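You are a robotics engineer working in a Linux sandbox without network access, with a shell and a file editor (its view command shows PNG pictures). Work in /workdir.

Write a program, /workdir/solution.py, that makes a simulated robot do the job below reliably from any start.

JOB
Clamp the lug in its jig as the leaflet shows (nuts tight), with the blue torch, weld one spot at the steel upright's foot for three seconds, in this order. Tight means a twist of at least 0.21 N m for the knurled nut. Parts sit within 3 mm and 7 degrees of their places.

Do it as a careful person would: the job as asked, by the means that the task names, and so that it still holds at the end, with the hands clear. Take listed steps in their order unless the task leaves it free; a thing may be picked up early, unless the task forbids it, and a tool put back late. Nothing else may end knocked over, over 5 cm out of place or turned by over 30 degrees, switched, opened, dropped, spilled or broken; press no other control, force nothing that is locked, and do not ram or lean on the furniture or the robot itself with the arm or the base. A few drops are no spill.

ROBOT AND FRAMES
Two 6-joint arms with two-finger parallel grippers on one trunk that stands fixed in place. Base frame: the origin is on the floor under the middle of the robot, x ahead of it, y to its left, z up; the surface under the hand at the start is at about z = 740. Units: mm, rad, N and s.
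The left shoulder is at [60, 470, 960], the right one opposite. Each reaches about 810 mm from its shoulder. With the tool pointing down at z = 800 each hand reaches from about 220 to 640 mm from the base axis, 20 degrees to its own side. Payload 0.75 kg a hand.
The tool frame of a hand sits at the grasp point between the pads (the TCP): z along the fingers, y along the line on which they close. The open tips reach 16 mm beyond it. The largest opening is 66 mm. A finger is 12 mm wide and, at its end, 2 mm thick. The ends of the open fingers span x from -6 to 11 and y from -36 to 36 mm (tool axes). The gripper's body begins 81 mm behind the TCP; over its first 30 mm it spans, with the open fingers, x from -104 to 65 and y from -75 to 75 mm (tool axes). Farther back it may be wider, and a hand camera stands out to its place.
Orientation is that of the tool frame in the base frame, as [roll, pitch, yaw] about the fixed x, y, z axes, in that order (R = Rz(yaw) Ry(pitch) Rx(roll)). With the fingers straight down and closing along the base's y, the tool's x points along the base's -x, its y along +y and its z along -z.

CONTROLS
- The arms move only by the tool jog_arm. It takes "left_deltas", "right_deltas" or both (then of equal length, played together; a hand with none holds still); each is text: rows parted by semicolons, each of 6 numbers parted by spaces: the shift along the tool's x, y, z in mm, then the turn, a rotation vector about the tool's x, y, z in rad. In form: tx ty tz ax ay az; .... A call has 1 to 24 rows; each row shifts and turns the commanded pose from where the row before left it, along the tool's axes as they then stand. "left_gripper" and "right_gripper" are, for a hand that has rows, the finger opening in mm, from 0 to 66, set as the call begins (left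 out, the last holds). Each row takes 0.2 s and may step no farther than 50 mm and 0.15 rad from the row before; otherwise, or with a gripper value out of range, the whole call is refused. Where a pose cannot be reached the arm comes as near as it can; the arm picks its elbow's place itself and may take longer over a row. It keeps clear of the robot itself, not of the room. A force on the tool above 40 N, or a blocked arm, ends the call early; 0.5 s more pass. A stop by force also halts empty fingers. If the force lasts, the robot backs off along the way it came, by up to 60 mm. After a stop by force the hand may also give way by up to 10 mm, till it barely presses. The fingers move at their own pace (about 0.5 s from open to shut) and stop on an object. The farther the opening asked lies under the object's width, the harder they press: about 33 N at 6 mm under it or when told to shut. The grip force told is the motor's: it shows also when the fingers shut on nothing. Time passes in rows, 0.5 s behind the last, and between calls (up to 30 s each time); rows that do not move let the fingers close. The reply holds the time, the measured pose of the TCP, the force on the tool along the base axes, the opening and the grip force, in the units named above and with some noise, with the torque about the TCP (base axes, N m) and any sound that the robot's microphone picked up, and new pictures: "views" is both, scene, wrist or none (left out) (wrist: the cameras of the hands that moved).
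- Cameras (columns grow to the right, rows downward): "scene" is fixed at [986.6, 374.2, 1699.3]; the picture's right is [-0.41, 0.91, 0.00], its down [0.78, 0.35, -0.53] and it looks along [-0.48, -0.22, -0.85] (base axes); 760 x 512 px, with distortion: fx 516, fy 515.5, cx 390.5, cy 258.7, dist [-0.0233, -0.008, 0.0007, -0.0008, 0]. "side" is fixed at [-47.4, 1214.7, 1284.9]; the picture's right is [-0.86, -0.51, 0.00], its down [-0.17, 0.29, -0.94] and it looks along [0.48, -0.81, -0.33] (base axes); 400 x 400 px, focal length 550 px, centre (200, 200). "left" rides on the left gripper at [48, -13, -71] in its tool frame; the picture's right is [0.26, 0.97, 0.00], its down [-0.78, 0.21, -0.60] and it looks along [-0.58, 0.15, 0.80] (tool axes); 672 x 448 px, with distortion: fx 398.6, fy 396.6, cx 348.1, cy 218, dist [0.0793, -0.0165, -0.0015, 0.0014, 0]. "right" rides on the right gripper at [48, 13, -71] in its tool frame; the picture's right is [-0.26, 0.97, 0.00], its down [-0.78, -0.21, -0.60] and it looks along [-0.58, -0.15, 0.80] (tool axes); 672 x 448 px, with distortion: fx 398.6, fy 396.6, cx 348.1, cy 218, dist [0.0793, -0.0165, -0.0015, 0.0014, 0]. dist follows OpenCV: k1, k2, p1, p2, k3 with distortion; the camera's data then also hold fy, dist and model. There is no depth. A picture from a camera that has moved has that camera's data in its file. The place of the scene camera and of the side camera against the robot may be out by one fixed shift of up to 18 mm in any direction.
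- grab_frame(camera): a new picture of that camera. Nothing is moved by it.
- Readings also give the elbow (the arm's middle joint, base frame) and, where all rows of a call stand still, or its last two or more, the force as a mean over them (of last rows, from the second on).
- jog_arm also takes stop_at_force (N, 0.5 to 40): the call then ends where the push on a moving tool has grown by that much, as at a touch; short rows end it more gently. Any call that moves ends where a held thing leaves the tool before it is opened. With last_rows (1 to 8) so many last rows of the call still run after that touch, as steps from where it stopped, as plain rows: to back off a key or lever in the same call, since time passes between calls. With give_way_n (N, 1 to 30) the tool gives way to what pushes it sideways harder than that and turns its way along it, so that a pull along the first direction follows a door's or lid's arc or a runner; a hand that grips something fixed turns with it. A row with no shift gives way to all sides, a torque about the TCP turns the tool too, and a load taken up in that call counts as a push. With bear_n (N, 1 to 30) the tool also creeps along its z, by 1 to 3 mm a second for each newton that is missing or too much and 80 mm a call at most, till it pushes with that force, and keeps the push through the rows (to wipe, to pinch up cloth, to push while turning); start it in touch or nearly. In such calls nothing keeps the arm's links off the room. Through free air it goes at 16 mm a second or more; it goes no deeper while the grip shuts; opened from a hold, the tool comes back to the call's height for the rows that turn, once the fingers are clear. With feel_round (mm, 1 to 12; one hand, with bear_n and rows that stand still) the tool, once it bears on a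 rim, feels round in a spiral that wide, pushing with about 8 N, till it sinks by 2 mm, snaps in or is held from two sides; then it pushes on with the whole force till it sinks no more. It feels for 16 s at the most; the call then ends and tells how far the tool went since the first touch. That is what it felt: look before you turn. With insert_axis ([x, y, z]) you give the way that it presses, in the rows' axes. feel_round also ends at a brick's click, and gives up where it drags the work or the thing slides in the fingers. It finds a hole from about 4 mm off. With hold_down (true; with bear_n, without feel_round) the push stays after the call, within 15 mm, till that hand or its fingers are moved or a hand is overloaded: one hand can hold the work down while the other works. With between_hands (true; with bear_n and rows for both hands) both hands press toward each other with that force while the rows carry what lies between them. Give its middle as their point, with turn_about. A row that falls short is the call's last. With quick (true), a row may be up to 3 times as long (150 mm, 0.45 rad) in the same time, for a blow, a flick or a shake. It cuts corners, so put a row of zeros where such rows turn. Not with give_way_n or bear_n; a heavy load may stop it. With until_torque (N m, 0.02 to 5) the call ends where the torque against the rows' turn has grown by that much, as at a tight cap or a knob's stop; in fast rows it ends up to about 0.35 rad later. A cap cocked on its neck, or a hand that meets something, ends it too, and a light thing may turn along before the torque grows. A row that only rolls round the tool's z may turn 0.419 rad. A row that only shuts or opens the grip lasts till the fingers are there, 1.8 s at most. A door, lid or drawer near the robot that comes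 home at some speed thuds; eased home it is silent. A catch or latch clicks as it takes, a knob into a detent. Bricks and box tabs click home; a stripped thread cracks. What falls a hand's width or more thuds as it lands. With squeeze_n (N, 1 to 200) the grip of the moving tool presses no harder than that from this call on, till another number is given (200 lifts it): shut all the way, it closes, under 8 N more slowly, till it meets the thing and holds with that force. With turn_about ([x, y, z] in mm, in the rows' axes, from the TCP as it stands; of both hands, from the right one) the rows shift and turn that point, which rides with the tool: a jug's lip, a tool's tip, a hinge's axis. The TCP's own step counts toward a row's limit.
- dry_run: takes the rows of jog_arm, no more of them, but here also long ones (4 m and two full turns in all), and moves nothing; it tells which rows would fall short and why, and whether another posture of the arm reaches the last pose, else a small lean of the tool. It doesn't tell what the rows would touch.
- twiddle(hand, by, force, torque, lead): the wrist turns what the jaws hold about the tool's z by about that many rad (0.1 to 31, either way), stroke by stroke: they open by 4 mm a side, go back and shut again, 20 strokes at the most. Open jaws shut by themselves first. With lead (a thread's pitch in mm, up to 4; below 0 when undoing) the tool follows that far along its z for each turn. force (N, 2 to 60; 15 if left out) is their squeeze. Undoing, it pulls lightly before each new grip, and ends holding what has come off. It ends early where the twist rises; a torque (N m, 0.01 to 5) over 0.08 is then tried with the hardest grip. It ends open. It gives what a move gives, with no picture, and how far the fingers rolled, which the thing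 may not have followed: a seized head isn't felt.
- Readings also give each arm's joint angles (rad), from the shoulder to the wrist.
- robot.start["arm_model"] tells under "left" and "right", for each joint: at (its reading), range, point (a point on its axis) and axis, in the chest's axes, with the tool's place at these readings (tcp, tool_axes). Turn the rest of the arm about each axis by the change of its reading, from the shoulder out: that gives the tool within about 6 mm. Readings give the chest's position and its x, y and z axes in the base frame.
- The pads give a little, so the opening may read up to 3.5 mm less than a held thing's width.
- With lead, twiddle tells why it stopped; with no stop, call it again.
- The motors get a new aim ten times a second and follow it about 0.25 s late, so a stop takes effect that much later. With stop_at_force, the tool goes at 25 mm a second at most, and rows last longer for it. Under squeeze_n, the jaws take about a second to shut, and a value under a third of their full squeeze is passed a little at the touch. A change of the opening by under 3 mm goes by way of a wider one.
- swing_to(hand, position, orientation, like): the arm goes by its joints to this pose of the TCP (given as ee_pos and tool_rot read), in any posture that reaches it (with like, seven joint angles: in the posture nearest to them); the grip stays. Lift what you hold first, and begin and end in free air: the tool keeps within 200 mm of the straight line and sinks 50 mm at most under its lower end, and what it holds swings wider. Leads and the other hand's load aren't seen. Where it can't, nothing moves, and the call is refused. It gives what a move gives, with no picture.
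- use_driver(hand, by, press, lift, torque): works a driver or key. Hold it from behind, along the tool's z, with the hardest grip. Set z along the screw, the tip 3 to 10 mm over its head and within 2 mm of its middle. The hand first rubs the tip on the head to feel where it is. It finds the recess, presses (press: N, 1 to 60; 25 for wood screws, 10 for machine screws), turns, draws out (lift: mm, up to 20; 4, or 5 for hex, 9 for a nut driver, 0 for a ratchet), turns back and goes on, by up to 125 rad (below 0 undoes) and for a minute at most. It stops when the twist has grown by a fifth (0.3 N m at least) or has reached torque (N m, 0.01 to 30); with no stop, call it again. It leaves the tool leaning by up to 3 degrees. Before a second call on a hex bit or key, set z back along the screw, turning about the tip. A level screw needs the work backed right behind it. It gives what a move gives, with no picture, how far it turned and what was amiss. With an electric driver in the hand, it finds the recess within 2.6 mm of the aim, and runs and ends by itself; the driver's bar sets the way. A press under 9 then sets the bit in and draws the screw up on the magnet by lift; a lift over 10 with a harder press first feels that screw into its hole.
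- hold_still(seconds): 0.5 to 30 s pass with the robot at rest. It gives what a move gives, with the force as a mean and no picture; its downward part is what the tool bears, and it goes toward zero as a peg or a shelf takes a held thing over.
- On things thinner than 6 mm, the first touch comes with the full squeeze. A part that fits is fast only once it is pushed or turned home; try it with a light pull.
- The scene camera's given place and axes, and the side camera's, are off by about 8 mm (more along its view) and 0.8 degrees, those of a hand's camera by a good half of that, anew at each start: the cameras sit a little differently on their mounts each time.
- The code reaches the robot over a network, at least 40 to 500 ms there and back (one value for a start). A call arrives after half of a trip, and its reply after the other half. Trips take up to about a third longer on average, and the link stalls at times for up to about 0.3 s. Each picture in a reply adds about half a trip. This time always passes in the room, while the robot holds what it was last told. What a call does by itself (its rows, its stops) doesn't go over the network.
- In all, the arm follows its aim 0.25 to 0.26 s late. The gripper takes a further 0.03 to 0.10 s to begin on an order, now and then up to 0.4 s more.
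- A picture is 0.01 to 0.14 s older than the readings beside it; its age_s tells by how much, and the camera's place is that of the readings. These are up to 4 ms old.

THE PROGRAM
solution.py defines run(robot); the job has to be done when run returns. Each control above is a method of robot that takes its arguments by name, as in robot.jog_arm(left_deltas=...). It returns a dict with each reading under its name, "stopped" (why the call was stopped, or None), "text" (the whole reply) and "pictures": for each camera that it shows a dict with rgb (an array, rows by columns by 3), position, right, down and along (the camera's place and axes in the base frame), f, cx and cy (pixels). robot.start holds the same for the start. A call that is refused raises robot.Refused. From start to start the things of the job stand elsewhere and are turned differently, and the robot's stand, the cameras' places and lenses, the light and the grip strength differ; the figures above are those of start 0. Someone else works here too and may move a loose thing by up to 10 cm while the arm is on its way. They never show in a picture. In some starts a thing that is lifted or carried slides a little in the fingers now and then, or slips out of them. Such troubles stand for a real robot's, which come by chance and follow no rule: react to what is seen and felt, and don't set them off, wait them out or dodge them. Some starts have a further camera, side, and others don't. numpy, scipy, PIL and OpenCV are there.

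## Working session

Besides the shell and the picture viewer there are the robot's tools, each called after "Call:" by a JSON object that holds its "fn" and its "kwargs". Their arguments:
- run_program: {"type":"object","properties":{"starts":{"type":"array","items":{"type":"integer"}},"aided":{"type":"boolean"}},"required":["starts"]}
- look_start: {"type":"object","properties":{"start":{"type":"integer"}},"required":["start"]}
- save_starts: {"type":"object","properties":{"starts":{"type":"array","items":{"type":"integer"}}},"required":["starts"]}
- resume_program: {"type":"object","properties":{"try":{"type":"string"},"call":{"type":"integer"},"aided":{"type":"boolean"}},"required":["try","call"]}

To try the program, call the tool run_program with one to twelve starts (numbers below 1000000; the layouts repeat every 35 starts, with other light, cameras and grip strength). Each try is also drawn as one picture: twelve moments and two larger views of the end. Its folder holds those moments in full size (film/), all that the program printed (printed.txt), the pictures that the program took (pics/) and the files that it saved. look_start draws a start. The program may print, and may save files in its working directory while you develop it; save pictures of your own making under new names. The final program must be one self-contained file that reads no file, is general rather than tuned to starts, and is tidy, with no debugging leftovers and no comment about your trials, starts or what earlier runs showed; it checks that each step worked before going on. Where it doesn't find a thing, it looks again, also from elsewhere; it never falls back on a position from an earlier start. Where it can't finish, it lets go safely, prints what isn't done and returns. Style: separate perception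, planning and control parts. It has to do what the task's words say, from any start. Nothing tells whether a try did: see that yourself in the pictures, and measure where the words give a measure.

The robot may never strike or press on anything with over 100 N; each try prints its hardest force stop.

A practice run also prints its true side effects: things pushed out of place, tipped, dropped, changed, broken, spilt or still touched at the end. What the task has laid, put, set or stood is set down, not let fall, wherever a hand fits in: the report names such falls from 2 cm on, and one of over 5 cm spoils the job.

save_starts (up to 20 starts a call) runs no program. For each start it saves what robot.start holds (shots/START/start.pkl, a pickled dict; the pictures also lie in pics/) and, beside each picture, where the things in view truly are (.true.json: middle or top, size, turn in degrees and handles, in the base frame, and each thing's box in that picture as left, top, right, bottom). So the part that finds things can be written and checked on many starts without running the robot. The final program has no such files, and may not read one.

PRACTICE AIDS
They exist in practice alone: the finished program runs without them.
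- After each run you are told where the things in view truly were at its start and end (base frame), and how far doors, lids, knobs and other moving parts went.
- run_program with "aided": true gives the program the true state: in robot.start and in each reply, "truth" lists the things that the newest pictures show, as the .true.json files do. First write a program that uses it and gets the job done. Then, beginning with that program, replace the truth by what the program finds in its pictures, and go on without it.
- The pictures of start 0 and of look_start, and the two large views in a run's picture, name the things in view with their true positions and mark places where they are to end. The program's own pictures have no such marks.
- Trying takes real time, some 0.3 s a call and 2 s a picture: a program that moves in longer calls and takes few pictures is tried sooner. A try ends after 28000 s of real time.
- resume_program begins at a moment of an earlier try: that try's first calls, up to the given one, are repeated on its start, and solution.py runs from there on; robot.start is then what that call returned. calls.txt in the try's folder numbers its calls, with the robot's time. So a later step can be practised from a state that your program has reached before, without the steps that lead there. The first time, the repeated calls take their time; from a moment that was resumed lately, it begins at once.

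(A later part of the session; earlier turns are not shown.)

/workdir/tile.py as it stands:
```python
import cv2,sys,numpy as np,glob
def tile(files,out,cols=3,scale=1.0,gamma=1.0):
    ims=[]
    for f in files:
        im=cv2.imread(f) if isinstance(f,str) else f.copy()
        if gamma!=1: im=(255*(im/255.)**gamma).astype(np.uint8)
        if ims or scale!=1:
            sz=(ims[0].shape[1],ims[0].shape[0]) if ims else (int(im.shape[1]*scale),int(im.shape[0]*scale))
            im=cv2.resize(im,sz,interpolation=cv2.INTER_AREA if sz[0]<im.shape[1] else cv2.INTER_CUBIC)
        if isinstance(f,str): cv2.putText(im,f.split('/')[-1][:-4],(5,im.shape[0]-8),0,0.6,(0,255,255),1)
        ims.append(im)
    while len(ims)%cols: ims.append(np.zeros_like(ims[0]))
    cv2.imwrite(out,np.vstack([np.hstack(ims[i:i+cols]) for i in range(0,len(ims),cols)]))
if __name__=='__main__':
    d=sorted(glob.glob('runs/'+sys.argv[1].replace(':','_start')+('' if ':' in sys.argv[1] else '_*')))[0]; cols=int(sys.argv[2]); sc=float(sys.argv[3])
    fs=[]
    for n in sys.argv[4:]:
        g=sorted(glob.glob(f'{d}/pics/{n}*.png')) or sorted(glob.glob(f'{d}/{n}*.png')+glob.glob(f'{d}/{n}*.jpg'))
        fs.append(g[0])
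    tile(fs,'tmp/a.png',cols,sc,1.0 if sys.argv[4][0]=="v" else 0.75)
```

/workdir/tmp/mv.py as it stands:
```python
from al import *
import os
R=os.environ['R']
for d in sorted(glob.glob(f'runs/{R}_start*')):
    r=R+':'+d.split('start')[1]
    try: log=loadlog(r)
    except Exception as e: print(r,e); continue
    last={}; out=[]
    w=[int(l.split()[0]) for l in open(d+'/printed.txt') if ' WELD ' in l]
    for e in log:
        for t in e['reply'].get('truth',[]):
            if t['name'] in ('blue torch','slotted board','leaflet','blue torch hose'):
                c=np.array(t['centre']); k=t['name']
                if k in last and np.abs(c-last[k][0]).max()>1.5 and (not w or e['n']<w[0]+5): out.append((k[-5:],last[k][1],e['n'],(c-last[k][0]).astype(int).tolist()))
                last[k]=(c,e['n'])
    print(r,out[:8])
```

View /workdir/tmp/a.png

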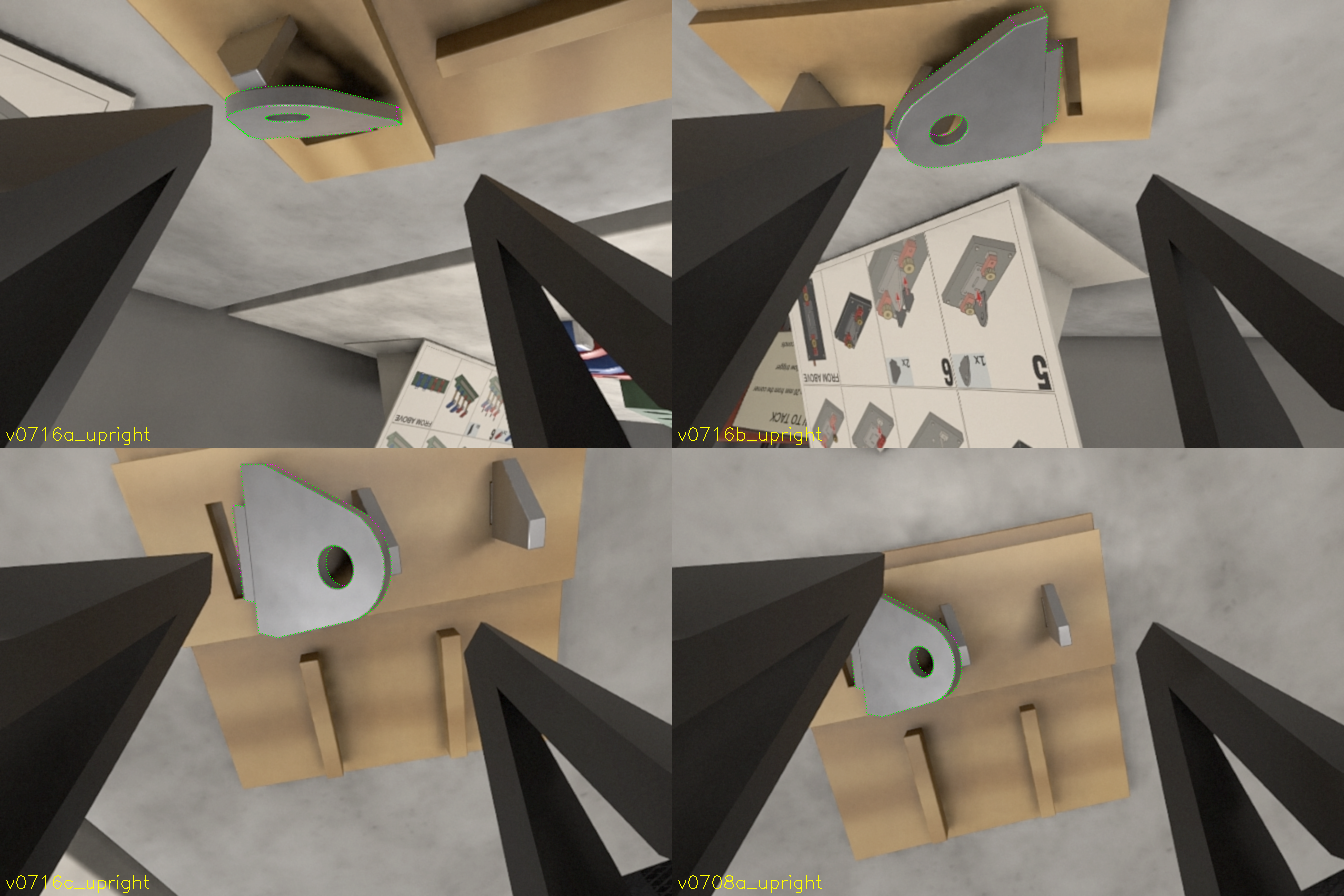

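```bash
cd /workdir; W=200 ./pr 036:1166 868 960 | cut -c1-200 | grep -v checkpoint | head -70
```

```text
869 watch left moved [-0.82 -1.19 0.92 0.23 -0.28 0.18] [0.92 228, 0.76 1076, 0.74 179] F [4.3 -7.6 -3.1]
869 watch right moved [-3.51 -1.84 -4.81 -0.08 0.45 -0.47] [0.71 237, 0.76 908, 0.84 201] F [2. 0.5 1.7]
869 upright [0.43 -6.13 28.06 0.54 0.07 0.48] slip [0. 0. 0. 0. 0. 0.] TRUE [1. -6. 56.] 0.0 0
869 SET upright True 0.79 381 [0.43 -0.13 0.06 0.54 0.07 0.48]
870 MOVE gusset left [-126.76 182.72 7.4 0. 0. -38.9] 5.3 pinch 0 head -30 lean 28 camz 0.5 -> head 51 lean 28 camz 0.5
874 locate gusset [145.75 384.89 15.4 -0.45 0.5 -119.93] moved [-4.08 0.46 -0.32 0.09 0.21 0.34] 0.75 57 0.80 559 TRUE [145. 383. 31.] -120.0 0
876 locate gusset [146.36 384.77 15.3 -0.5 0.45 -119.84] moved [0.6 -0.13 -0.1 -0.05 0.02 0.08] 0.73 84 0.74 594 TRUE [145. 383. 31.] -120.0 0
886 gripped 4.9 [-0.49 0.71 -0.02 -0.11 -0.12 0.55]
893 watch left moved [-0.01 -0.13 0.11 -0.02 -0.01 -0.01] [0.43 1, 0.31 85, 0.31 84] F [0.3 -1.4 2.4]
893 gusset [-129.38 180.31 28.24 -7.99 3.44 -37.97] slip [-2.83 -0.52 2.22 0.94 -8.29 -0.53] TRUE [-127. 183. 31.] -39.0 5
893 choose gusset [-141.35 164.62 27.21 -30.35 0.99 -34.8] [0.91 24] [1. 0.5 2.5 -0.9 -2. -1.6 -0.7 -0.1 -0.5 -0.7 -0.9] TRUE [-127. 183. 31.] -39.0 5
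893 watch left moved [-0.01 -0.13 0.11 -0.02 -0.01 -0.01] [0.43 1, 0.84 15, 0.89 13] F [0.3 -1.4 2.4]
893 gusset [-141.36 164.61 27.23 -30.39 1. -34.79] slip [0. 0. -0. 0. -0.05 -0.] TRUE [-127. 183. 31.] -39.0 5
893 TROUBLE the gusset does not show in the fingers
898 TROUBLE a pose is out of the left arms reach
902 TROUBLE a pose is out of the left arms reach
914 locate gusset [31.95 181.07 6.75 -0.19 -0.48 -43.73] moved [6.18 -0.27 -0.65 -0.35 -0.37 -1.28] 0.51 79 0.51 79 TRUE [24. 172. 15.] -43.0 90
921 choose gusset [33.53 183.87 15.74 86.21 -32.76 -34.08] [0.58 119, 0.70 125, 0.62 100] [-2.9 4.3 1.8 1.8 1.5 1.7 -1.2 0.8 -0.2 0. 0.1] TRUE [24. 172. 15.] -43.0 90
921 hover 0.4
929 choose gusset [33.31 183.8 15.81 86.29 -32.63 -34.11] [0.58 127, 0.69 121, 0.55 110] [4. 2.5 1.4 1.1 1.4 0.8 0.6 -0.1 0.1 -0.1 -1.2] TRUE [24. 172. 15.] -43.0 90
929 hover 0.5
929 MOVE gusset left final 4.3 pinch 0 head 50 lean 28 camz 0.5 -> head -90 lean 62 camz -0.9
931 locate gusset [32.76 183.17 14.58 86.15 -32.95 -34.12] moved [-0.55 -0.63 -1.24 -0.16 -0.14 -0.22] 0.67 103 0.67 103 TRUE [24. 172. 15.] -43.0 90
933 locate gusset [33.32 182.39 13.02 86.04 -32.89 -34.21] moved [0.56 -0.78 -1.56 -0.06 0.13 -0.03] 0.65 146 0.65 146 TRUE [24. 172. 15.] -43.0 90
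946 gripped 4.9 [-0.63 -0.41 -0.4 0.2 0.01 0.4]
954 watch left moved [0.22 3.04 -0.84 0.02 0.09 0.37] [0.63 53, 0.67 701, 0.71 122] F [-2.6 1. 1.8]
954 watch right moved [-0.12 0.41 1.19 -0.08 0.15 0.02] [0.81 249, 0.78 909, 0.84 59] F [-2.8 -6. 1.7]
954 gusset [28.03 24.95 60.53 -0.83 -0.59 -0.33] slip [-0.25 0.11 -0.21 0.34 -0.79 0.57] TRUE [28. 25. 74.] 0.0 0
957 watch left moved [-0.01 1.79 -0.76 -0.06 0.17 0.2] [0.64 51, 0.63 791, 0.72 131] F [-5.6 4.3 2.3]
957 watch right moved [0.11 0.74 0.56 0.05 0.05 0.04] [0.81 246, 0.79 893, 0.87 56] F [-2.8 -6. 1.7]
957 gusset [26.29 19.88 49.86 -0.07 -0.29 0.05] slip [0.28 -0.18 -0.63 0.12 0.19 -0.] TRUE [26. 20. 64.] 1.0 0
960 watch left moved [0.07 1.47 -0.61 0.02 0.22 -0.12] [0.45 38, 0.65 830, 0.66 134] F [-7.6 5.2 2.4]
960 watch right moved [0.17 0.91 0.49 0.1 0.02 0.02] [0.81 246, 0.79 883, 0.83 54] F [-2.8 -6. 1.7]
960 gusset [25.06 14.71 41.73 -0.15 0.09 -0.19] slip [0.15 -0.12 -0.47 0.01 -0.13 -0.01] TRUE [25. 15. 56.] 1.0 1
960 SINK [0.06 2.41 13.73 -0.15 0.09 -0.19] pressed 0.0 0 q1 1.290
```

```bash
cd /workdir; R=036 python3 - < tmp/mv.py | cut -c1-200 | head -40; cat tmp/sl.py; cat exp/m_5.py
```

```text
036:1138 [('board', 651, 652, [-2, 0, 0])]
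036:1155 []
036:1158 []
036:1162 []
036:1165 []
036:1166 [('board', 831, 832, [-2, -1, 0])]
036:1177 []
036:1178 []
036:1180 []
036:1181 []
036:1182 []
036:1186 []
from al import *
import os
for spec in os.environ['S'].split():
    run,name,a,b=spec.split(','); print('---',run,name); log=loadlog(run)
    for e in log:
        if int(a)<=e['n']<=int(b):
            r=e['reply']; h=[k.split('_')[0] for k in e['args'] if k.endswith('deltas')] or [e['args'].get('hand') or e['args'].get('camera')]; h=h[0]
            if h+'_ee_pos' not in r: continue
            tr=[t for t in r.get('truth',[]) if t['name'].endswith(name)]
            t=min(tr,key=lambda t:np.linalg.norm(np.array(t['centre'])-r[h+'_ee_pos'])) if tr else None
            print(e['n'],e['name'][:3],h,'rows',len(e['args'].get(h+'_deltas','').split(';')),'t %.1f'%r['time'],np.round(r[h+'_ee_pos']),'gap',r[h+'_finger_gap'],'F',r[h+'_finger_force'],r[h+'_force'],t and (t['centre'],t['yaw'],t['tilt']),(r['stopped'] or '')[:20])

_bring=Job.bring
TODO={}
def bring(job,move,*a,**k):
    if TODO.get(move.thing.kind):
        f=TODO.pop(move.thing.kind); arm=move.arm
        stops=job.planner.route(arm, within_reach(arm, shift(0,0,75)@move.goal@inv(arm.hold)))
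        arm.swing(stops[0], stops[0]*(1-f)+stops[1]*f); note('DROP',move.thing.kind.name,six(move.thing.place))
        arm.grip(30); arm.grip(0); arm.grip(0)
    return _bring(job,move,*a,**k)
Job.bring=bring
def body(job):
    rng=np.random.default_rng(int(abs(REC.start['left_ee_pos'][0])*10))
    if not STATE: TODO.update({UPRIGHT:rng.uniform(0.05,1),GUSSET:rng.uniform(0.05,1)})
    for ks in ([0],[5],[6]):
        try: do(job,ks)
        except Trouble as t: print('GAVE UP',ks,t); job.free_hands()
    print('ALL DONE')
```

```bash
cd /workdir; ls runs/036_start1166/v089* runs/036_start1166/pics | grep -E "089|88[0-9]|89[0-9]" | head; cat src/c_fit.py
```

```text
runs/036_start1166/v0893a_gusset.png
runs/036_start1166/v0893a_watch.png
881_left.json
881_left.png
883_left.json
883_left.png

# ======================================================================================
# Perception: fitting the shapes' edges to pictures
# ======================================================================================

class Frame:
    """A pose to be estimated, with what is expected of it; without `sigma` it is taken as known."""

    def __init__(self, local, sigma=None, parent=None):
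        self.local, self.expected, self.sigma, self.parent = local.copy(), local.copy(), sigma, parent
        self.covariance = np.zeros((6, 6))

    @property
    def world(self):
        return self.parent.world @ self.local if self.parent else self.local

    def free_chain(self):
        return [self] * (self.sigma is not None) + (self.parent.free_chain() if self.parent else [])


class Body:
    """A shape at a frame. With weight 0 it only hides what lies behind it."""

    def __init__(self, shape, frame, weight=1.0):
        self.shape, self.frame, self.weight = shape, frame, weight

    def hides(self, eye, points):
        back, hidden = inv(self.frame.world), np.zeros(len(points), bool)
        for prism in self.shape.prisms if len(points) else ():
            hidden |= prism.hides(apply(back, eye), apply(back, points))
        return hidden


class View:
    """A picture whose camera sits at `mount` on `frame`."""

    ANGLES = 12
    FAR = 1e4

    def __init__(self, picture, frame, mount=np.eye(4)):
        self.rgb = np.ascontiguousarray(picture["rgb"], dtype=np.uint8)
        self.frame, self.mount = frame, mount
        self.focal = np.array([picture["f"], picture.get("fy", picture["f"])], float)
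        self.centre = np.array([picture["cx"], picture["cy"]], float) - 0.5
        self.dist = np.array(picture.get("dist", np.zeros(5)), float)
        self.sight = np.zeros(self.rgb.shape[:2], np.float32)
        self.sight[3:-3, 3:-3] = self.FAR
        self.tones = cv2.GaussianBlur(np.sqrt(self.rgb.astype(np.float32) + 25.0) * 22.0, (0, 0), 0.7)
        self.fresh, self._edge_maps = 1, {}

    @property
    def camera(self):
        return self.frame.world @ self.mount

    def project(self, points):
        """Pixels of world points; those far outside the picture come out as large numbers."""
        local = apply(inv(self.camera), points)
        x, y = (local[:, :2] / np.maximum(local[:, 2:], 1.0)).T
        k1, k2, p1, p2, k3 = self.dist
        r2 = np.minimum(x * x + y * y, 1.5)
        radial = 1 + r2 * (k1 + r2 * (k2 + r2 * k3))
        near = r2 < 1.5
        u = x * radial + near * (2 * p1 * x * y + p2 * (r2 + 2 * x * x))
        v = y * radial + near * (2 * p2 * x * y + p1 * (r2 + 2 * y * y))
        return np.c_[u, v] * self.focal + self.centre

    def rays(self, pixels):
        K = np.array([[self.focal[0], 0, self.centre[0]], [0, self.focal[1], self.centre[1]], [0, 0, 1]])
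        flat = cv2.undistortPoints(np.asarray(pixels, float).reshape(-1, 1, 2), K, self.dist)[:, 0]
        return np.c_[flat, np.ones(len(flat))] @ self.camera[:3, :3].T

    def at_height(self, pixels, z):
        rays, eye = self.rays(pixels), self.camera[:3, 3]
        return eye + rays * ((z - eye[2]) / np.minimum(rays[:, 2:], -1e-3))

    def depths(self, points):
        return (points - self.camera[:3, 3]) @ self.camera[:3, 2]

    def shows(self, pixels, depths=FAR - 1):
        """Whether the sight through these pixels is free as far as these depths."""
        rows, columns = self.sight.shape
        cells = np.round(pixels).clip(0, [columns - 1, rows - 1]).astype(int)
        return (self.sight[cells[..., 1], cells[..., 0]] > depths) & (depths > 10)

    def flow(self, points, frame):
        """How the pixels of world points move with each of a frame's six steps: n x 2 x 6."""
        camera, world = self.camera, frame.world
        local = apply(inv(camera), points)
        lens = np.zeros((len(points), 2, 3))
        lens[:, 0, 0] = lens[:, 1, 1] = 1
        lens[:, :, 2] = -local[:, :2] / local[:, 2:]
        lens *= self.focal[:, None] / local[:, 2, None, None]
        axes = world[:3, :3].T
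        motion = np.concatenate([np.broadcast_to(axes, (len(points), 3, 3)),
                                 np.cross(axes, (points - world[:3, 3])[:, None])], 1)
        return lens @ (motion @ camera[:3, :3]).transpose(0, 2, 1)

    def discount(self, bodies, longest):
        """Keep the edges of known bodies, and straight ones of over `longest` pixels, out of the hunts in this view."""
        known = np.zeros(self.sight.shape, np.uint8)
        for pixel in np.vstack([Trace(self, body, bodies).pixels for body in bodies]):
            cv2.circle(known, np.round(pixel).astype(int), 6, 1, -1)
        lines = cv2.HoughLinesP(np.uint8(self.edge_maps(2).max(0) > 0.5), 1, 0.01, 50, None, longest, 1)
        for line in () if lines is None else lines.reshape(-1, 2, 2):
            cv2.line(known, *line, 1, 7)
        self.fresh, self._edge_maps = 1 - known, {}
        self.sight = np.minimum(self.sight, self.FAR - np.float32(0.5) * known)

    def tinted(self, tint):
        """Which pixels have a tint, with the picture's commonest one taken as grey."""
        logs = np.log(cv2.GaussianBlur(self.rgb.astype(np.float32), (0, 0), 1.2) + 8)
        tints = logs[..., :2] - logs[..., 1:]
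        plain = np.abs(tints - 0.05).max(-1) < 0.15
        tints -= np.median(tints[plain], 0) if plain.any() else 0
        along, across = tints @ unit(tint), tints @ unit([-tint[1], tint[0]])
        return (along > 0.55 * np.linalg.norm(tint)) & (np.abs(across) < 0.03 + 0.17 * along)

    def edge_maps(self, slack):
        """For each direction, how clear an edge lies within about `slack` pixels: from 0 to 1."""
        if slack not in self._edge_maps:
            smooth = cv2.GaussianBlur(self.tones, (0, 0), 0.9)
            gx, gy = (cv2.Sobel(smooth, cv2.CV_32F, k, 1 - k, scale=0.125) for k in (1, 0))
            xx, xy, yy = (gx * gx).mean(2), (gx * gy).mean(2), (gy * gy).mean(2)
            strength = self.fresh * (xx + yy) / (xx + yy + 9.0)
            direction = 0.5 * np.arctan2(2 * xy, xx - yy)
            disc = cv2.getStructuringElement(cv2.MORPH_ELLIPSE, (slack // 2 * 2 + 1,) * 2)
            maps = np.array([cv2.GaussianBlur(cv2.dilate(strength * np.cos(direction - np.float32(a)) ** 12, disc),
                                              (0, 0), 0.5 * slack)
                             for a in np.arange(self.ANGLES) * np.pi / self.ANGLES])
            self._edge_maps[slack] = maps - 0.5 * maps.mean(0)
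        return self._edge_maps[slack]


class Trace:
    """Points along the edges of a body that a view should show."""

    def __init__(self, view, body, bodies, spacing=4.0):
        self.view, self.body = view, body
        world, edges = body.frame.world, body.shape.edges
        eye = apply(inv(world), view.camera[:3, 3])
        sight = unit(eye - 0.5 * (edges[:, 0:3] + edges[:, 3:6]))
        one, two = (sight * edges[:, 6:9]).sum(1) > 0, (sight * edges[:, 9:12]).sum(1) > 0
        index = np.flatnonzero(np.where(edges[:, 12] > 0, one != two, one | two))
        start, way = edges[index, 0:3], edges[index, 3:6] - edges[index, 0:3]
        distance = np.linalg.norm(start + 0.5 * way - eye, axis=1)
        counts = np.ceil(np.linalg.norm(way, axis=1) * view.focal[0] / distance / spacing).clip(1, 200).astype(int)
        which = np.repeat(np.arange(len(index)), counts)
        share = (np.arange(len(which)) - (np.cumsum(counts) - counts)[which] + 0.5) / counts[which]
        local = start[which] + way[which] * share[:, None]
        points = apply(world, local)
        pixels = view.project(points)
        tangents = (view.project(apply(world, local + 0.1 * (way / counts[:, None])[which])) - pixels) * 10
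        lengths = np.linalg.norm(tangents, axis=1)
        depths = view.depths(points)
        keep = view.shows(pixels, depths) & (lengths > 0.2)
        for other in bodies:
            keep[keep] = ~other.hides(view.camera[:3, 3], points[keep])
        self.edge, self.share = index[which][keep], share[keep]  #DBG
        self.local, self.ways = local[keep], way[which][keep]
        self.pixels, self.tangents = pixels[keep], unit(tangents[keep])
        self.normals, self.depths = self.tangents[:, ::-1] * [1, -1], depths[keep]
        self.weights = (np.minimum(lengths / spacing, 1.5) * edges[index, 13][which])[keep] * body.weight

    def flows(self):
        """For each free frame that matters here, how the points' pixels move with it."""
        points = apply(self.body.frame.world, self.local)
        carried, carrying = self.body.frame.free_chain(), self.view.frame.free_chain()
        return {frame: sign * self.view.flow(points, frame)
                for sign, chain, other in ((1, carried, carrying), (-1, carrying, carried))
                for frame in chain if frame not in other}

    def find_edges(self, reach):
        """Look across the expected edge for those in the picture, up to `reach` pixels to each side."""
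        across = np.arange(-reach - 2, reach + 3.0)
        self.offsets = self.strengths = np.zeros((0, len(across) - 4))
        if not len(self.pixels):
            return
        lines = self.pixels[:, None] + across[:, None] * self.normals[:, None]
        profile = sum(cv2.remap(self.view.tones, (lines + k * self.tangents[:, None]).astype(np.float32), None,
                                cv2.INTER_CUBIC, borderMode=cv2.BORDER_REPLICATE) for k in (-1.6, 0, 1.6)) / 3
        slope = np.sqrt(((profile[:, 2:] - profile[:, :-2]) ** 2).mean(2)) / 2
        left, middle, right = slope[:, :-2], slope[:, 1:-1], slope[:, 2:]
        peak = (middle >= left) & (middle > right)
        peak &= self.view.shows(lines[:, 2:-2], self.depths[:, None])
        fine = 0.5 * (right - left) / np.maximum(2 * middle - left - right, 1e-6)
        self.offsets = across[2:-2] + fine.clip(-0.5, 0.5)
        self.strengths = peak * middle ** 3 / (middle ** 3 + 12.0) * (middle / (middle.max(1)[:, None] + 1e-6)) ** 0.3

    def match(self, scale):
        """Each point's distance to its likeliest edge (pixels), and how well that fits: from 0 to 1."""
        now = self.view.project(apply(self.body.frame.world, self.local))
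        misses = self.offsets - ((now - self.pixels) * self.normals).sum(1)[:, None]
        fits = self.strengths / (1 + (misses / (2 * scale)) ** 2) ** 2
        best = (np.arange(len(fits)), fits.argmax(1))
        return misses[best], fits[best]


class Fit:
    """Moves the free frames of views and bodies until the bodies' edges lie on those in the pictures."""

    def __init__(self, views, bodies, reaches=(8, 4, 3)):
        frames = list(dict.fromkeys(f for thing in [*views, *bodies] for f in thing.frame.free_chain()))
        self.views, self.bodies = views, bodies
        for reach in reaches:
            self.traces = [Trace(v, b, bodies) for v in views for b in bodies if b.weight > 0]
            for trace in self.traces:
                trace.find_edges(reach)
            if frames:
                slopes = [self._slopes(trace, frames) for trace in self.traces]
                for scale in np.geomspace(0.35 * reach, max(0.15 * reach, 0.6), 5):
                    self._step(frames, slopes, scale)

    @staticmethod
    def _slopes(trace, frames):
        flows = trace.flows()
        return np.hstack([np.einsum("ni,nij->nj", trace.normals, flows[f]) if f in flows
                          else np.zeros((len(trace.local), 6)) for f in frames])

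    def _step(self, frames, slopes, scale):
        firmness = np.concatenate([f.sigma ** -2.0 for f in frames])
        A = np.diag(firmness)
        b = firmness * np.concatenate([to_step(inv(f.local) @ f.expected) for f in frames])
        for trace, J in zip(self.traces, slopes):
            misses, fits = trace.match(scale)
            weights = trace.weights * fits / (2.5 * scale) ** 2
            A += J.T @ (J * weights[:, None])
            b += J.T @ (weights * misses)
        covariance = np.linalg.inv(A)
        for k, (frame, step) in enumerate(zip(frames, (covariance @ b).reshape(-1, 6))):
            frame.local = frame.local @ from_step(step)
            frame.covariance = covariance[6 * k:6 * k + 6, 6 * k:6 * k + 6]

    def support(self, body=None, view=None):
        """The share of the expected edges that the pictures show, and how many points tell so."""
        found = total = 0.0
        for trace in self.traces:
            if body in (None, trace.body) and view in (None, trace.view):
                found += trace.weights @ trace.match(1.0)[1]
                total += trace.weights.sum()
        return found / max(total, 1e-6), total


def search(views, bodies, frame, steps, slack, only=None):
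    """Give a frame the one of many small steps (n x 6) that puts most edges near those in the pictures."""
    scores, total = np.zeros(len(steps)), 1e-6
    for view, body in itertools.product(views, only or bodies):
        trace = Trace(view, body, bodies, spacing=7.0)
        flow = trace.flows().get(frame)
        if flow is None or body.weight == 0 or not len(flow):
            continue
        maps = np.where(view.sight > np.median(trace.depths), view.edge_maps(slack), np.float32(0.1))
        layer = np.round(np.arctan2(*trace.normals.T[::-1]) / np.pi * view.ANGLES).astype(int) % view.ANGLES
        for k in range(0, len(steps), 1000):
            moved = np.round(trace.pixels[:, :, None] + flow @ steps[k:k + 1000].T).astype(int)
            u, v = moved[:, 0].clip(0, maps.shape[2] - 1), moved[:, 1].clip(0, maps.shape[1] - 1)
            scores[k:k + 1000] += trace.weights @ maps[layer[:, None], v, u]
        total += trace.weights.sum()
    off = (steps - to_step(inv(frame.local) @ frame.expected)) / frame.sigma
    scores = scores / total - 0.002 * (off ** 2).sum(1)
    frame.local = frame.local @ from_step(steps[scores.argmax()])
    return scores.max()


SIGHTS = np.array([apply(rz(137.508 * k), (np.sqrt(1 - z * z), 0, z)) for k, z in enumerate(np.linspace(-1, 1, 160))])


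@functools.cache
def outline(shape, sight):
    """What a shape shows toward one of the SIGHTS: the starts and ends of 48 bits of edge, and the edges' length."""
    facing = Rotation.align_vectors([-SIGHTS[sight]], [[0, 0, 1]])[0].as_matrix()
    camera = pose(shape.middle + SIGHTS[sight] * 6 * shape.radius, facing)
    body = Body(shape, Frame(np.eye(4)))
    trace = Trace(View(dict(rgb=np.zeros((140, 140, 3)), f=360, cx=70, cy=70), Frame(camera)), body, [body])
    chosen = np.searchsorted(np.cumsum(trace.weights), (np.arange(48) + 0.5) * trace.weights.sum() / 48)
    return np.vstack([trace.local[chosen], (trace.local + unit(trace.ways))[chosen]]), trace.weights.sum()


def rate(view, shape, places, slack):
    """For each of many poses, how well a shape's edges lie within `slack` mm of those in the picture."""
    middles = apply_each(places, shape.middle[None])[:, 0]
    eyes = np.einsum("nji,nj->ni", places[:, :3, :3], view.camera[:3, 3] - middles)
    sights, which = np.unique((eyes @ SIGHTS.T).argmax(1), return_inverse=True)
    points, lengths = map(np.array, zip(*[outline(shape, sight) for sight in sights]))
    pixels = view.project(apply_each(places, points[which]).reshape(-1, 3))
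    start, end = pixels.reshape(len(places), 2, -1, 2).transpose(1, 3, 0, 2)
    layer = np.round((np.arctan2(*(end - start)[::-1]) / np.pi + 0.5) * view.ANGLES).astype(int) % view.ANGLES
    u, v = (np.round(p).clip(0, size - 1).astype(int) for p, size in zip(start, view.sight.shape[::-1]))
    maps = view.edge_maps(2 * int(np.clip(slack * view.focal[0] / np.median(view.depths(middles)) / 2, 1, 8)))
    return ((maps[layer, v, u] - 0.15) * (view.sight[v, u] == View.FAR)).mean(1) * lengths[which] ** 0.3


def hunt(views, shape, guesses, level=True):
    """Sift many guessed poses of a shape and jiggle the good ones. Gives the best few that differ."""
    def score(places, slack):
        return sum(np.concatenate([rate(view, shape, part, slack) for part in np.array_split(places, 1 + len(places) // 5000)])
                   for view in views)
    reach = 2.5 + 0.05 * shape.radius
    scores = score(guesses, 2 * reach)
    for count in (200, 80, 40, 25, 16):
        guesses = guesses[np.argsort(-scores)[:4000]]
        middles = apply_each(guesses, shape.middle[None])[:, 0]
        cells = np.round(np.c_[middles / shape.radius, 1.3 * guesses[:, :3, :3].reshape(-1, 9)]).astype(int)
        kept = np.repeat(np.sort(np.unique(cells, axis=0, return_index=True)[1])[:count], 30)
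        steps = CHANCE.normal(0, 0.5 * reach, (len(kept), 6)) / np.repeat([1, shape.radius], 3)
        steps[:, 2:5] *= not level
        steps[::30] = 0
        guesses = pose(middles[kept]) @ from_step(steps) @ pose(-middles[kept]) @ guesses[kept]
        scores = score(guesses, 1.5 * reach).reshape(-1, 30)
        guesses, scores = guesses[30 * np.arange(len(scores)) + scores.argmax(1)], scores.max(1)
        reach *= 0.7
    return guesses[np.argsort(-scores)[:10]]


def step_grid(spans, pitches, axes=np.eye(3)):
    """All steps within six spans (mm, then degrees), given along `axes`."""
    ranges = [np.arange(-(span // pitch), span // pitch + 1) * pitch for span, pitch in zip(spans, pitches)]
    grid = np.array(np.meshgrid(*ranges)).reshape(6, -1).T
    return np.c_[grid[:, :3] @ axes.T, np.radians(grid[:, 3:]) @ axes.T]
```

```bash
cd /workdir; ls runs/036_start1166/pics | sort -n | awk -F_ '$1>=880 && $1<=925' | grep png; python3 - <<'E'
import cv2,glob
from tile import tile
d='runs/036_start1166/'
p=[f for f in sorted(glob.glob(d+'pics/9[0][0-9]*png'))]
print(p)
tile([d+'v0893a_watch.png',d+'v0893a_gusset.png']+p[:1],'tmp/a.png',2,1)
E
```

```text
881_left.png
883_left.png
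901_left.png
902_right.png
904_left.png
905_right.png
907_left.png
908_right.png
910_left.png
911_right.png
913_left.png
914_right.png
916_left.png
917_right.png
919_left.png
920_right.png
922_left.png
923_right.png
925_left.png
['runs/036_start1166/pics/901_left.png', 'runs/036_start1166/pics/902_right.png', 'runs/036_start1166/pics/904_left.png', 'runs/036_start1166/pics/905_right.png', 'runs/036_start1166/pics/907_left.png', 'runs/036_start1166/pics/908_right.png']
```

View /workdir/tmp/a.png

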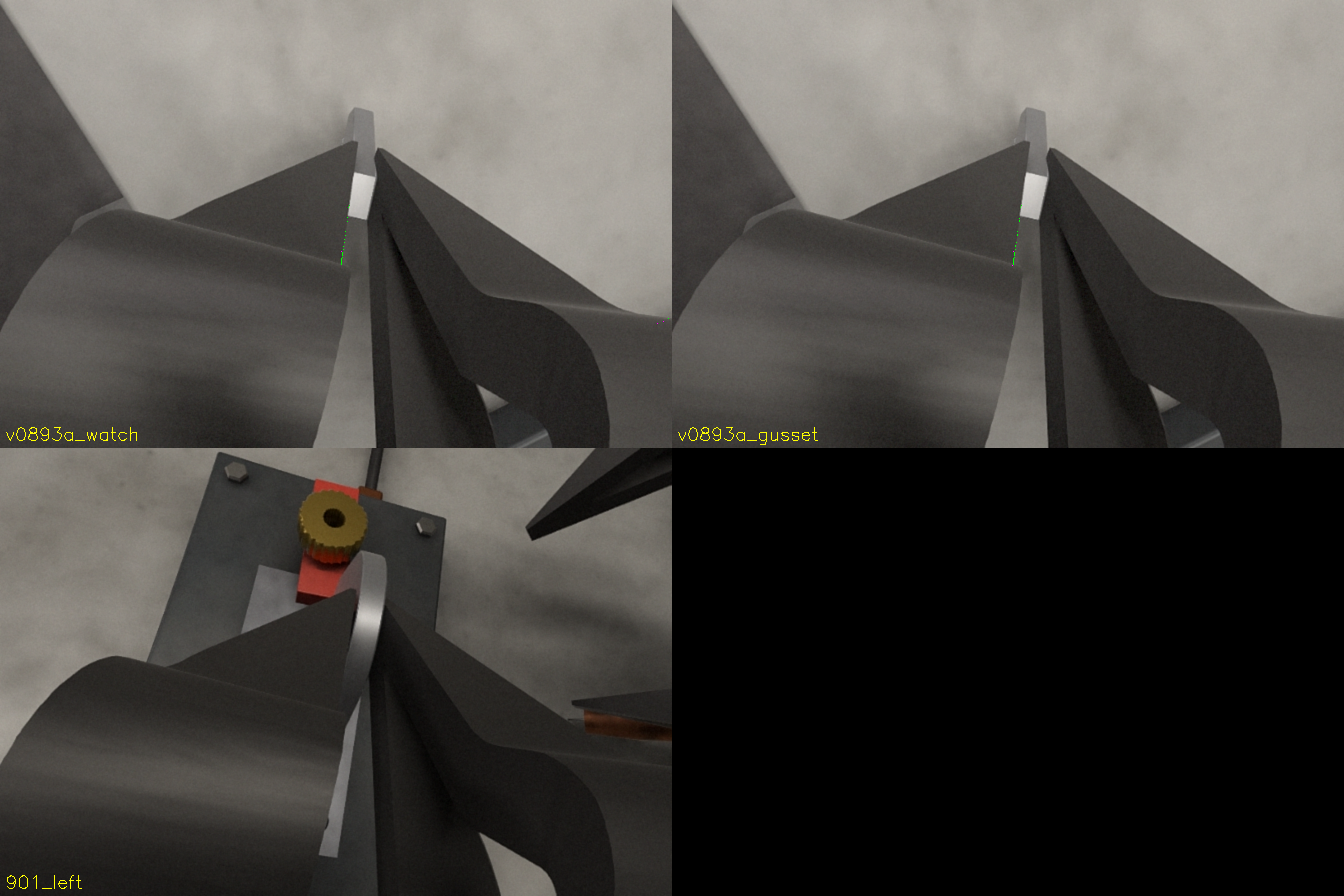

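```bash
cd /workdir; for d in runs/034_start*; do echo "--- $d"; grep -E "DROP|TROUBLE|GAVE|MOVE (upright|gusset)|gripped" $d/printed.txt | awk '/DROP/{f=1} f' | sed 's/  */ /g' | cut -c1-130 | uniq -f1 | head -14; done | head -150
```

```text
--- runs/034_start1085
107 DROP upright [ 89.79 111.12 101.46 -45.32 11.29 101.4 ]
109 TROUBLE the upright slipped out of the fingers
140 MOVE upright left final 9.3 pinch 3 head -76 lean 27 camz 0.5 -> head -82 lean 84 camz -0.6
154 gripped 0.0 [ 0.46 -1.09 -0.81 0.06 0.22 -0.09]
154 TROUBLE the fingers missed the upright
168 MOVE upright left final 10.2 pinch 4 head 12 lean 10 camz 0.2 -> head -94 lean 81 camz -0.9
182 gripped 14.9 [-0.21 -1.3 1.86 0.18 0. 0.02]
265 MOVE gusset left final 2.9 pinch 0 head 148 lean 20 camz 0.3 -> head -90 lean 20 camz 0.3
279 gripped 4.9 [ 0.3 -1.18 0.94 0.1 0.18 0.05]
281 DROP gusset [ 28.74 69.18 154.99 5.07 -5.63 -20.01]
283 TROUBLE the gusset slipped out of the fingers
303 MOVE gusset left final 3.4 pinch 0 head 147 lean 28 camz -0.5 -> head -90 lean 28 camz -0.5
316 gripped 4.9 [ 0.36 0.45 -0.24 -0.06 0.04 -0.15]
--- runs/034_start1086
114 DROP upright [ 64.8 89.73 122.09 0.99 -3.81 5.95]
116 TROUBLE the upright slipped out of the fingers
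407 TROUBLE no hand can bring the upright to its seat
GAVE UP [5] no hand can bring the upright to its seat
421 MOVE gusset left final 4.0 pinch 0 head -163 lean 35 camz -0.6 -> head -90 lean 35 camz -0.6
435 gripped 5.0 [ 0.35 -0.12 -0.92 0.04 0.06 -0.17]
437 DROP gusset [ 50.7 238.65 98.92 11.96 -4.73 -41.46]
439 TROUBLE the gusset slipped out of the fingers
478 MOVE gusset left final 5.4 pinch 0 head -162 lean 35 camz -0.6 -> head -90 lean 35 camz -0.6
489 gripped 5.0 [-0.13 -0.33 0.27 0.12 -0.39 -0.23]
--- runs/034_start1087
104 DROP upright [178.9 178.24 136.41 -0.1 -9.36 6.45]
106 TROUBLE the upright slipped out of the fingers
128 TROUBLE no hand can bring the upright to its seat
GAVE UP [5] no hand can bring the upright to its seat
142 MOVE gusset left [-133.4 186.52 7.4 0. 0. 13.77] 4.6 pinch 0 head 8 lean 28 camz 0.5 -> head 104 lean 28 camz 0.5
154 gripped 5.0 [ 0.4 0.22 0.15 -0.04 -0.07 -0.04]
156 DROP gusset [ 33.97 234.23 98.36 -14.23 3.66 -31.08]
158 TROUBLE the gusset slipped out of the fingers
249 MOVE gusset left final 4.1 pinch 0 head 68 lean 28 camz 0.5 -> head -90 lean 62 camz -0.9
264 gripped 5.0 [-0.75 -0.85 -0.36 0.01 -0.06 0.15]
--- runs/034_start1088
107 DROP upright [ -9.78 209.17 95.32 0.05 2.21 19.86]
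109 TROUBLE the upright slipped out of the fingers
543 TROUBLE not found: upright
730 MOVE upright left final 11.6 pinch 5 head -117 lean 12 camz 0.2 -> head -86 lean 81 camz -0.9
744 TROUBLE the left arm was held up
1173 TROUBLE not found: upright
1532 TROUBLE no hand can bring the upright to its seat
GAVE UP [5] no hand can bring the upright to its seat
1546 MOVE gusset left [-82.9 94.15 7.4 0. 0. -58.36] 4.7 pinch 0 head 8 lean 28 camz 0.5 -> head 32 lean 28 camz 0.5
1555 gripped 4.9 [-0.36 -0.32 -0.55 0.01 0.14 0.04]
1557 DROP gusset [ 93.12 311.08 94.48 -1.85 1.37 -79.82]
1559 TROUBLE the gusset slipped out of the fingers
1582 MOVE gusset left [-68.49 99.66 7.4 0. 0. -58.23] 5.0 pinch 0 head 8 lean 27 camz 0.5 -> head 32 lean 28 camz 0.5
1595 gripped 4.9 [-0.62 0.15 -0.48 -0.09 0.21 0.31]
--- runs/034_start1092
109 DROP upright [ 45.4 371.58 92.46 0.2 0.74 -2.67]
111 TROUBLE the upright slipped out of the fingers
169 MOVE upright left [-107.82 133.93 7.4 0. 0. 82.34] 4.7 pinch 0 head -2 lean 0 camz -0.0 -> head -98 lean 0 camz 0.0
181 gripped 5.6 [-0.26 -0.69 -0.71 0.12 -0.05 -0.37]
196 MOVE upright right final 2.5 pinch 0 head 83 lean 35 camz 0.6 -> head -0 lean 35 camz 0.6
210 gripped 5.6 [-0.75 -0.98 0.49 -0.19 -0.07 -0.27]
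246 MOVE gusset left [-45.14 154.39 7.4 0. 0. 95.64] 5.2 pinch 0 head -14 lean 0 camz 0.0 -> head -174 lean 0 camz -0.0
258 gripped 5.0 [-0.09 0.17 -0.75 0.05 -0.16 -0.15]
260 DROP gusset [ 47.84 370.26 97.44 0.81 0.02 -123.62]
262 TROUBLE the gusset slipped out of the fingers
322 MOVE gusset left [ 19.2 220.45 7.4 0. 0. 127.03] 5.3 pinch 0 head -12 lean 10 camz -0.2 -> head -143 lean 10 camz -0.2
336 gripped 5.0 [ 1.23 0.42 0.53 -0.35 0.16 0.05]
354 MOVE gusset left final 3.0 pinch 0 head 36 lean 45 camz 0.7 -> head -90 lean 45 camz 0.7
364 gripped 5.0 [-0.04 -0.5 -0.55 0.08 0.11 0.13]
--- runs/034_start1094
128 DROP upright [ 28.65 64.29 121.41 -54.9 22.43 55.23]
130 TROUBLE the upright slipped out of the fingers
148 MOVE upright left [-94.33 285.82 3. 82.87 -41.55 -41.55] 17.0 pinch 4 head 162 lean 6 camz -0.1 -> head -122 lean 10 camz 0.2
163 gripped 15.3 [-0.02 -0.32 -0.8 -0.42 0.04 -0.36]
184 MOVE upright left final 11.3 pinch 5 head 17 lean 10 camz 0.2 -> head -86 lean 81 camz -0.9
202 TROUBLE the left arm was held up
216 MOVE upright left final 11.9 pinch 5 head 14 lean 10 camz 0.2 -> head -86 lean 81 camz -0.9
233 TROUBLE the left arm was held up
247 MOVE upright left final 11.7 pinch 4 head 53 lean 10 camz 0.2 -> head -94 lean 81 camz -0.9
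262 gripped 15.0 [-0.55 -1.42 1.8 0.49 -0.2 -0.02]
414 MOVE gusset left [-37.76 238.94 7.4 0. 0. 146.88] 6.0 pinch 0 head -29 lean 20 camz 0.3 -> head -123 lean 20 camz 0.3
425 gripped 4.9 [ 0.48 0.13 0.05 -0.13 0.16 -0.18]
427 DROP gusset [ 2.17 302.52 92.02 -1.07 6.47 -162.33]
429 TROUBLE the gusset slipped out of the fingers
--- runs/034_start1095
105 DROP upright [141.84 294. 150.78 59.85 -13.99 -90.41]
107 TROUBLE the upright slipped out of the fingers
203 MOVE upright left final 9.8 pinch 3 head 104 lean 10 camz -0.2 -> head -82 lean 84 camz 0.6
220 gripped 15.2 [-1.03 -0.27 -0.27 -0.22 0.27 -0.07]
264 MOVE gusset left [-69.62 198.41 7.4 0. 0. 137.26] 5.3 pinch 0 head -26 lean 20 camz 0.3 -> head -133 lean 20 camz 0.3
277 gripped 4.8 [ 0.03 1.13 0.38 -0.09 0.08 0.1 ]
279 DROP gusset [ 3.32 254.77 110.55 0.65 -8.72 178.57]
281 TROUBLE the gusset slipped out of the fingers
302 MOVE gusset left [-137.12 265.79 7.4 0. 0. 153.7 ] 5.4 pinch 0 head -27 lean 20 camz -0.3 -> head -116 lean 20 camz -0.3
314 gripped 4.8 [-0.55 -0.42 -0.6 -0.1 -0.04 0.13]
331 MOVE gusset left final 3.1 pinch 0 head 63 lean 49 camz 0.8 -> head -90 lean 49 camz 0.8
340 gripped 4.8 [-0.11 -0.41 0.06 -0.29 -0.11 0.15]
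--- runs/034_start1096
124 DROP upright [176.98 404.59 145.64 19.69 -1.32 -49.34]
126 TROUBLE the upright slipped out of the fingers
554 TROUBLE not found: upright
1786 TROUBLE no hand can bring the upright to its seat
GAVE UP [5] no hand can bring the upright to its seat
1800 MOVE gusset left [-73.52 93.53 7.4 0. 0. -61.38] 4.7 pinch 0 head -30 lean 28 camz 0.5 -> head 29 lean 28 camz 0.5
1802 TROUBLE the gusset has moved
1918 MOVE gusset left [-77.24 91.73 7.4 0. 0. -56.09] 4.8 pinch 0 head -29 lean 28 camz 0.5 -> head 34 lean 28 camz 0.5
1930 gripped 4.9 [ 0.15 -0.96 -0.11 -0.06 -0.01 -0.25]
1933 DROP gusset [-20.11 139.77 101.17 -23.26 -21.62 17.13]
1935 TROUBLE the gusset slipped out of the fingers
1955 TROUBLE no hand can bring the gusset to its seat
GAVE UP [6] no hand can bring the gusset to its seat
--- runs/034_start1100
87 DROP upright [154.43 382.05 130.83 12.35 -1.58 -53.56]
89 TROUBLE the upright slipped out of the fingers
122 MOVE upright left final 9.5 pinch 4 head 22 lean 10 camz 0.2 -> head -94 lean 81 camz -0.9
136 gripped 14.6 [-3. -1.29 3.29 -0. -0.5 -0.09]
287 MOVE gusset left final 4.2 pinch 0 head 142 lean 20 camz -0.3 -> head -90 lean 20 camz -0.3
305 gripped 4.9 [ 0.74 -0.55 0.97 0.04 0.29 0.22]
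308 DROP gusset [ 46.24 122.91 151.76 12.33 21.41 79.2 ]
310 TROUBLE the gusset slipped out of the fingers
337 MOVE gusset left [-109.2 99.37 7.4 0. 0. -9.89] 4.7 pinch 0 head -38 lean 20 camz 0.3 -> head 80 lean 20 camz 0.3
351 gripped 4.9 [ 0.04 -0.62 -0.03 -0.07 0.14 -0.26]
369 MOVE gusset left final 2.5 pinch 0 head -100 lean 35 camz 0.6 -> head -90 lean 35 camz 0.6
383 gripped 4.9 [ 0.07 0.27 -0.46 0.16 0.09 0.31]
610 TROUBLE the gusset does not go down onto its place
632 MOVE gusset left final 2.5 pinch 0 head -10 lean 49 camz 0.8 -> head -90 lean 49 camz 0.8
--- runs/034_start1102
129 DROP upright [ 102.6 316. 102.07 -2.78 -19.39 -165.47]
131 TROUBLE the upright slipped out of the fingers
238 TROUBLE no hand can bring the upright to its seat
GAVE UP [5] no hand can bring the upright to its seat
252 MOVE gusset left [-51.34 260.56 7.4 0. 0. 156.55] 4.6 pinch 0 head 22 lean 40 camz 0.6 -> head -113 lean 41 camz 0.7
264 gripped 4.9 [-0.54 1.2 -0.87 -0.28 0.11 0.19]
267 DROP gusset [-40.23 290.29 122.94 -23.55 -12.88 121.24]
269 TROUBLE the gusset slipped out of the fingers
290 MOVE gusset left [-46.37 282.81 7.4 0. 0. 10.33] 4.8 pinch 0 head 23 lean 49 camz 0.8 -> head 100 lean 49 camz 0.8
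292 TROUBLE the gusset has moved
308 MOVE gusset left final 4.1 pinch 0 head -109 lean 16 camz -0.2 -> head -90 lean 10 camz -0.2
325 TROUBLE the left arm was held up
475 MOVE gusset left [ 22.38 187.34 7.4 0. 0. 6.99] 11.8 pinch 1 head -54 lean 35 camz 0.6 -> head 7 lean 55 camz -0.8
489 TROUBLE the left arm was held up
--- runs/034_start1105
194 DROP upright [101.28 258.15 115.12 0.97 -2.06 16.85]
196 TROUBLE the upright slipped out of the fingers
630 TROUBLE not found: upright
2269 TROUBLE no hand can bring the upright to its seat
GAVE UP [5] no hand can bring the upright to its seat
2283 MOVE gusset left final 2.8 pinch 0 head -157 lean 11 camz -0.2 -> head -90 lean 10 camz -0.2
2297 gripped 4.9 [ 0.02 -0.51 0.52 0.09 0.04 0.04]
2299 DROP gusset [ 78.9 123.22 102.07 3.08 -0.97 -17.18]
2301 TROUBLE the gusset slipped out of the fingers
2477 MOVE gusset left [ -48.73 226.3 7.4 -0. -0. -163.24] 4.6 pinch 0 head 30 lean 40 camz 0.6 -> head -73 lean 41 camz 0.7
2489 gripped 4.9 [ 0.97 0.75 -0.89 -0.18 0.3 0.11]
```

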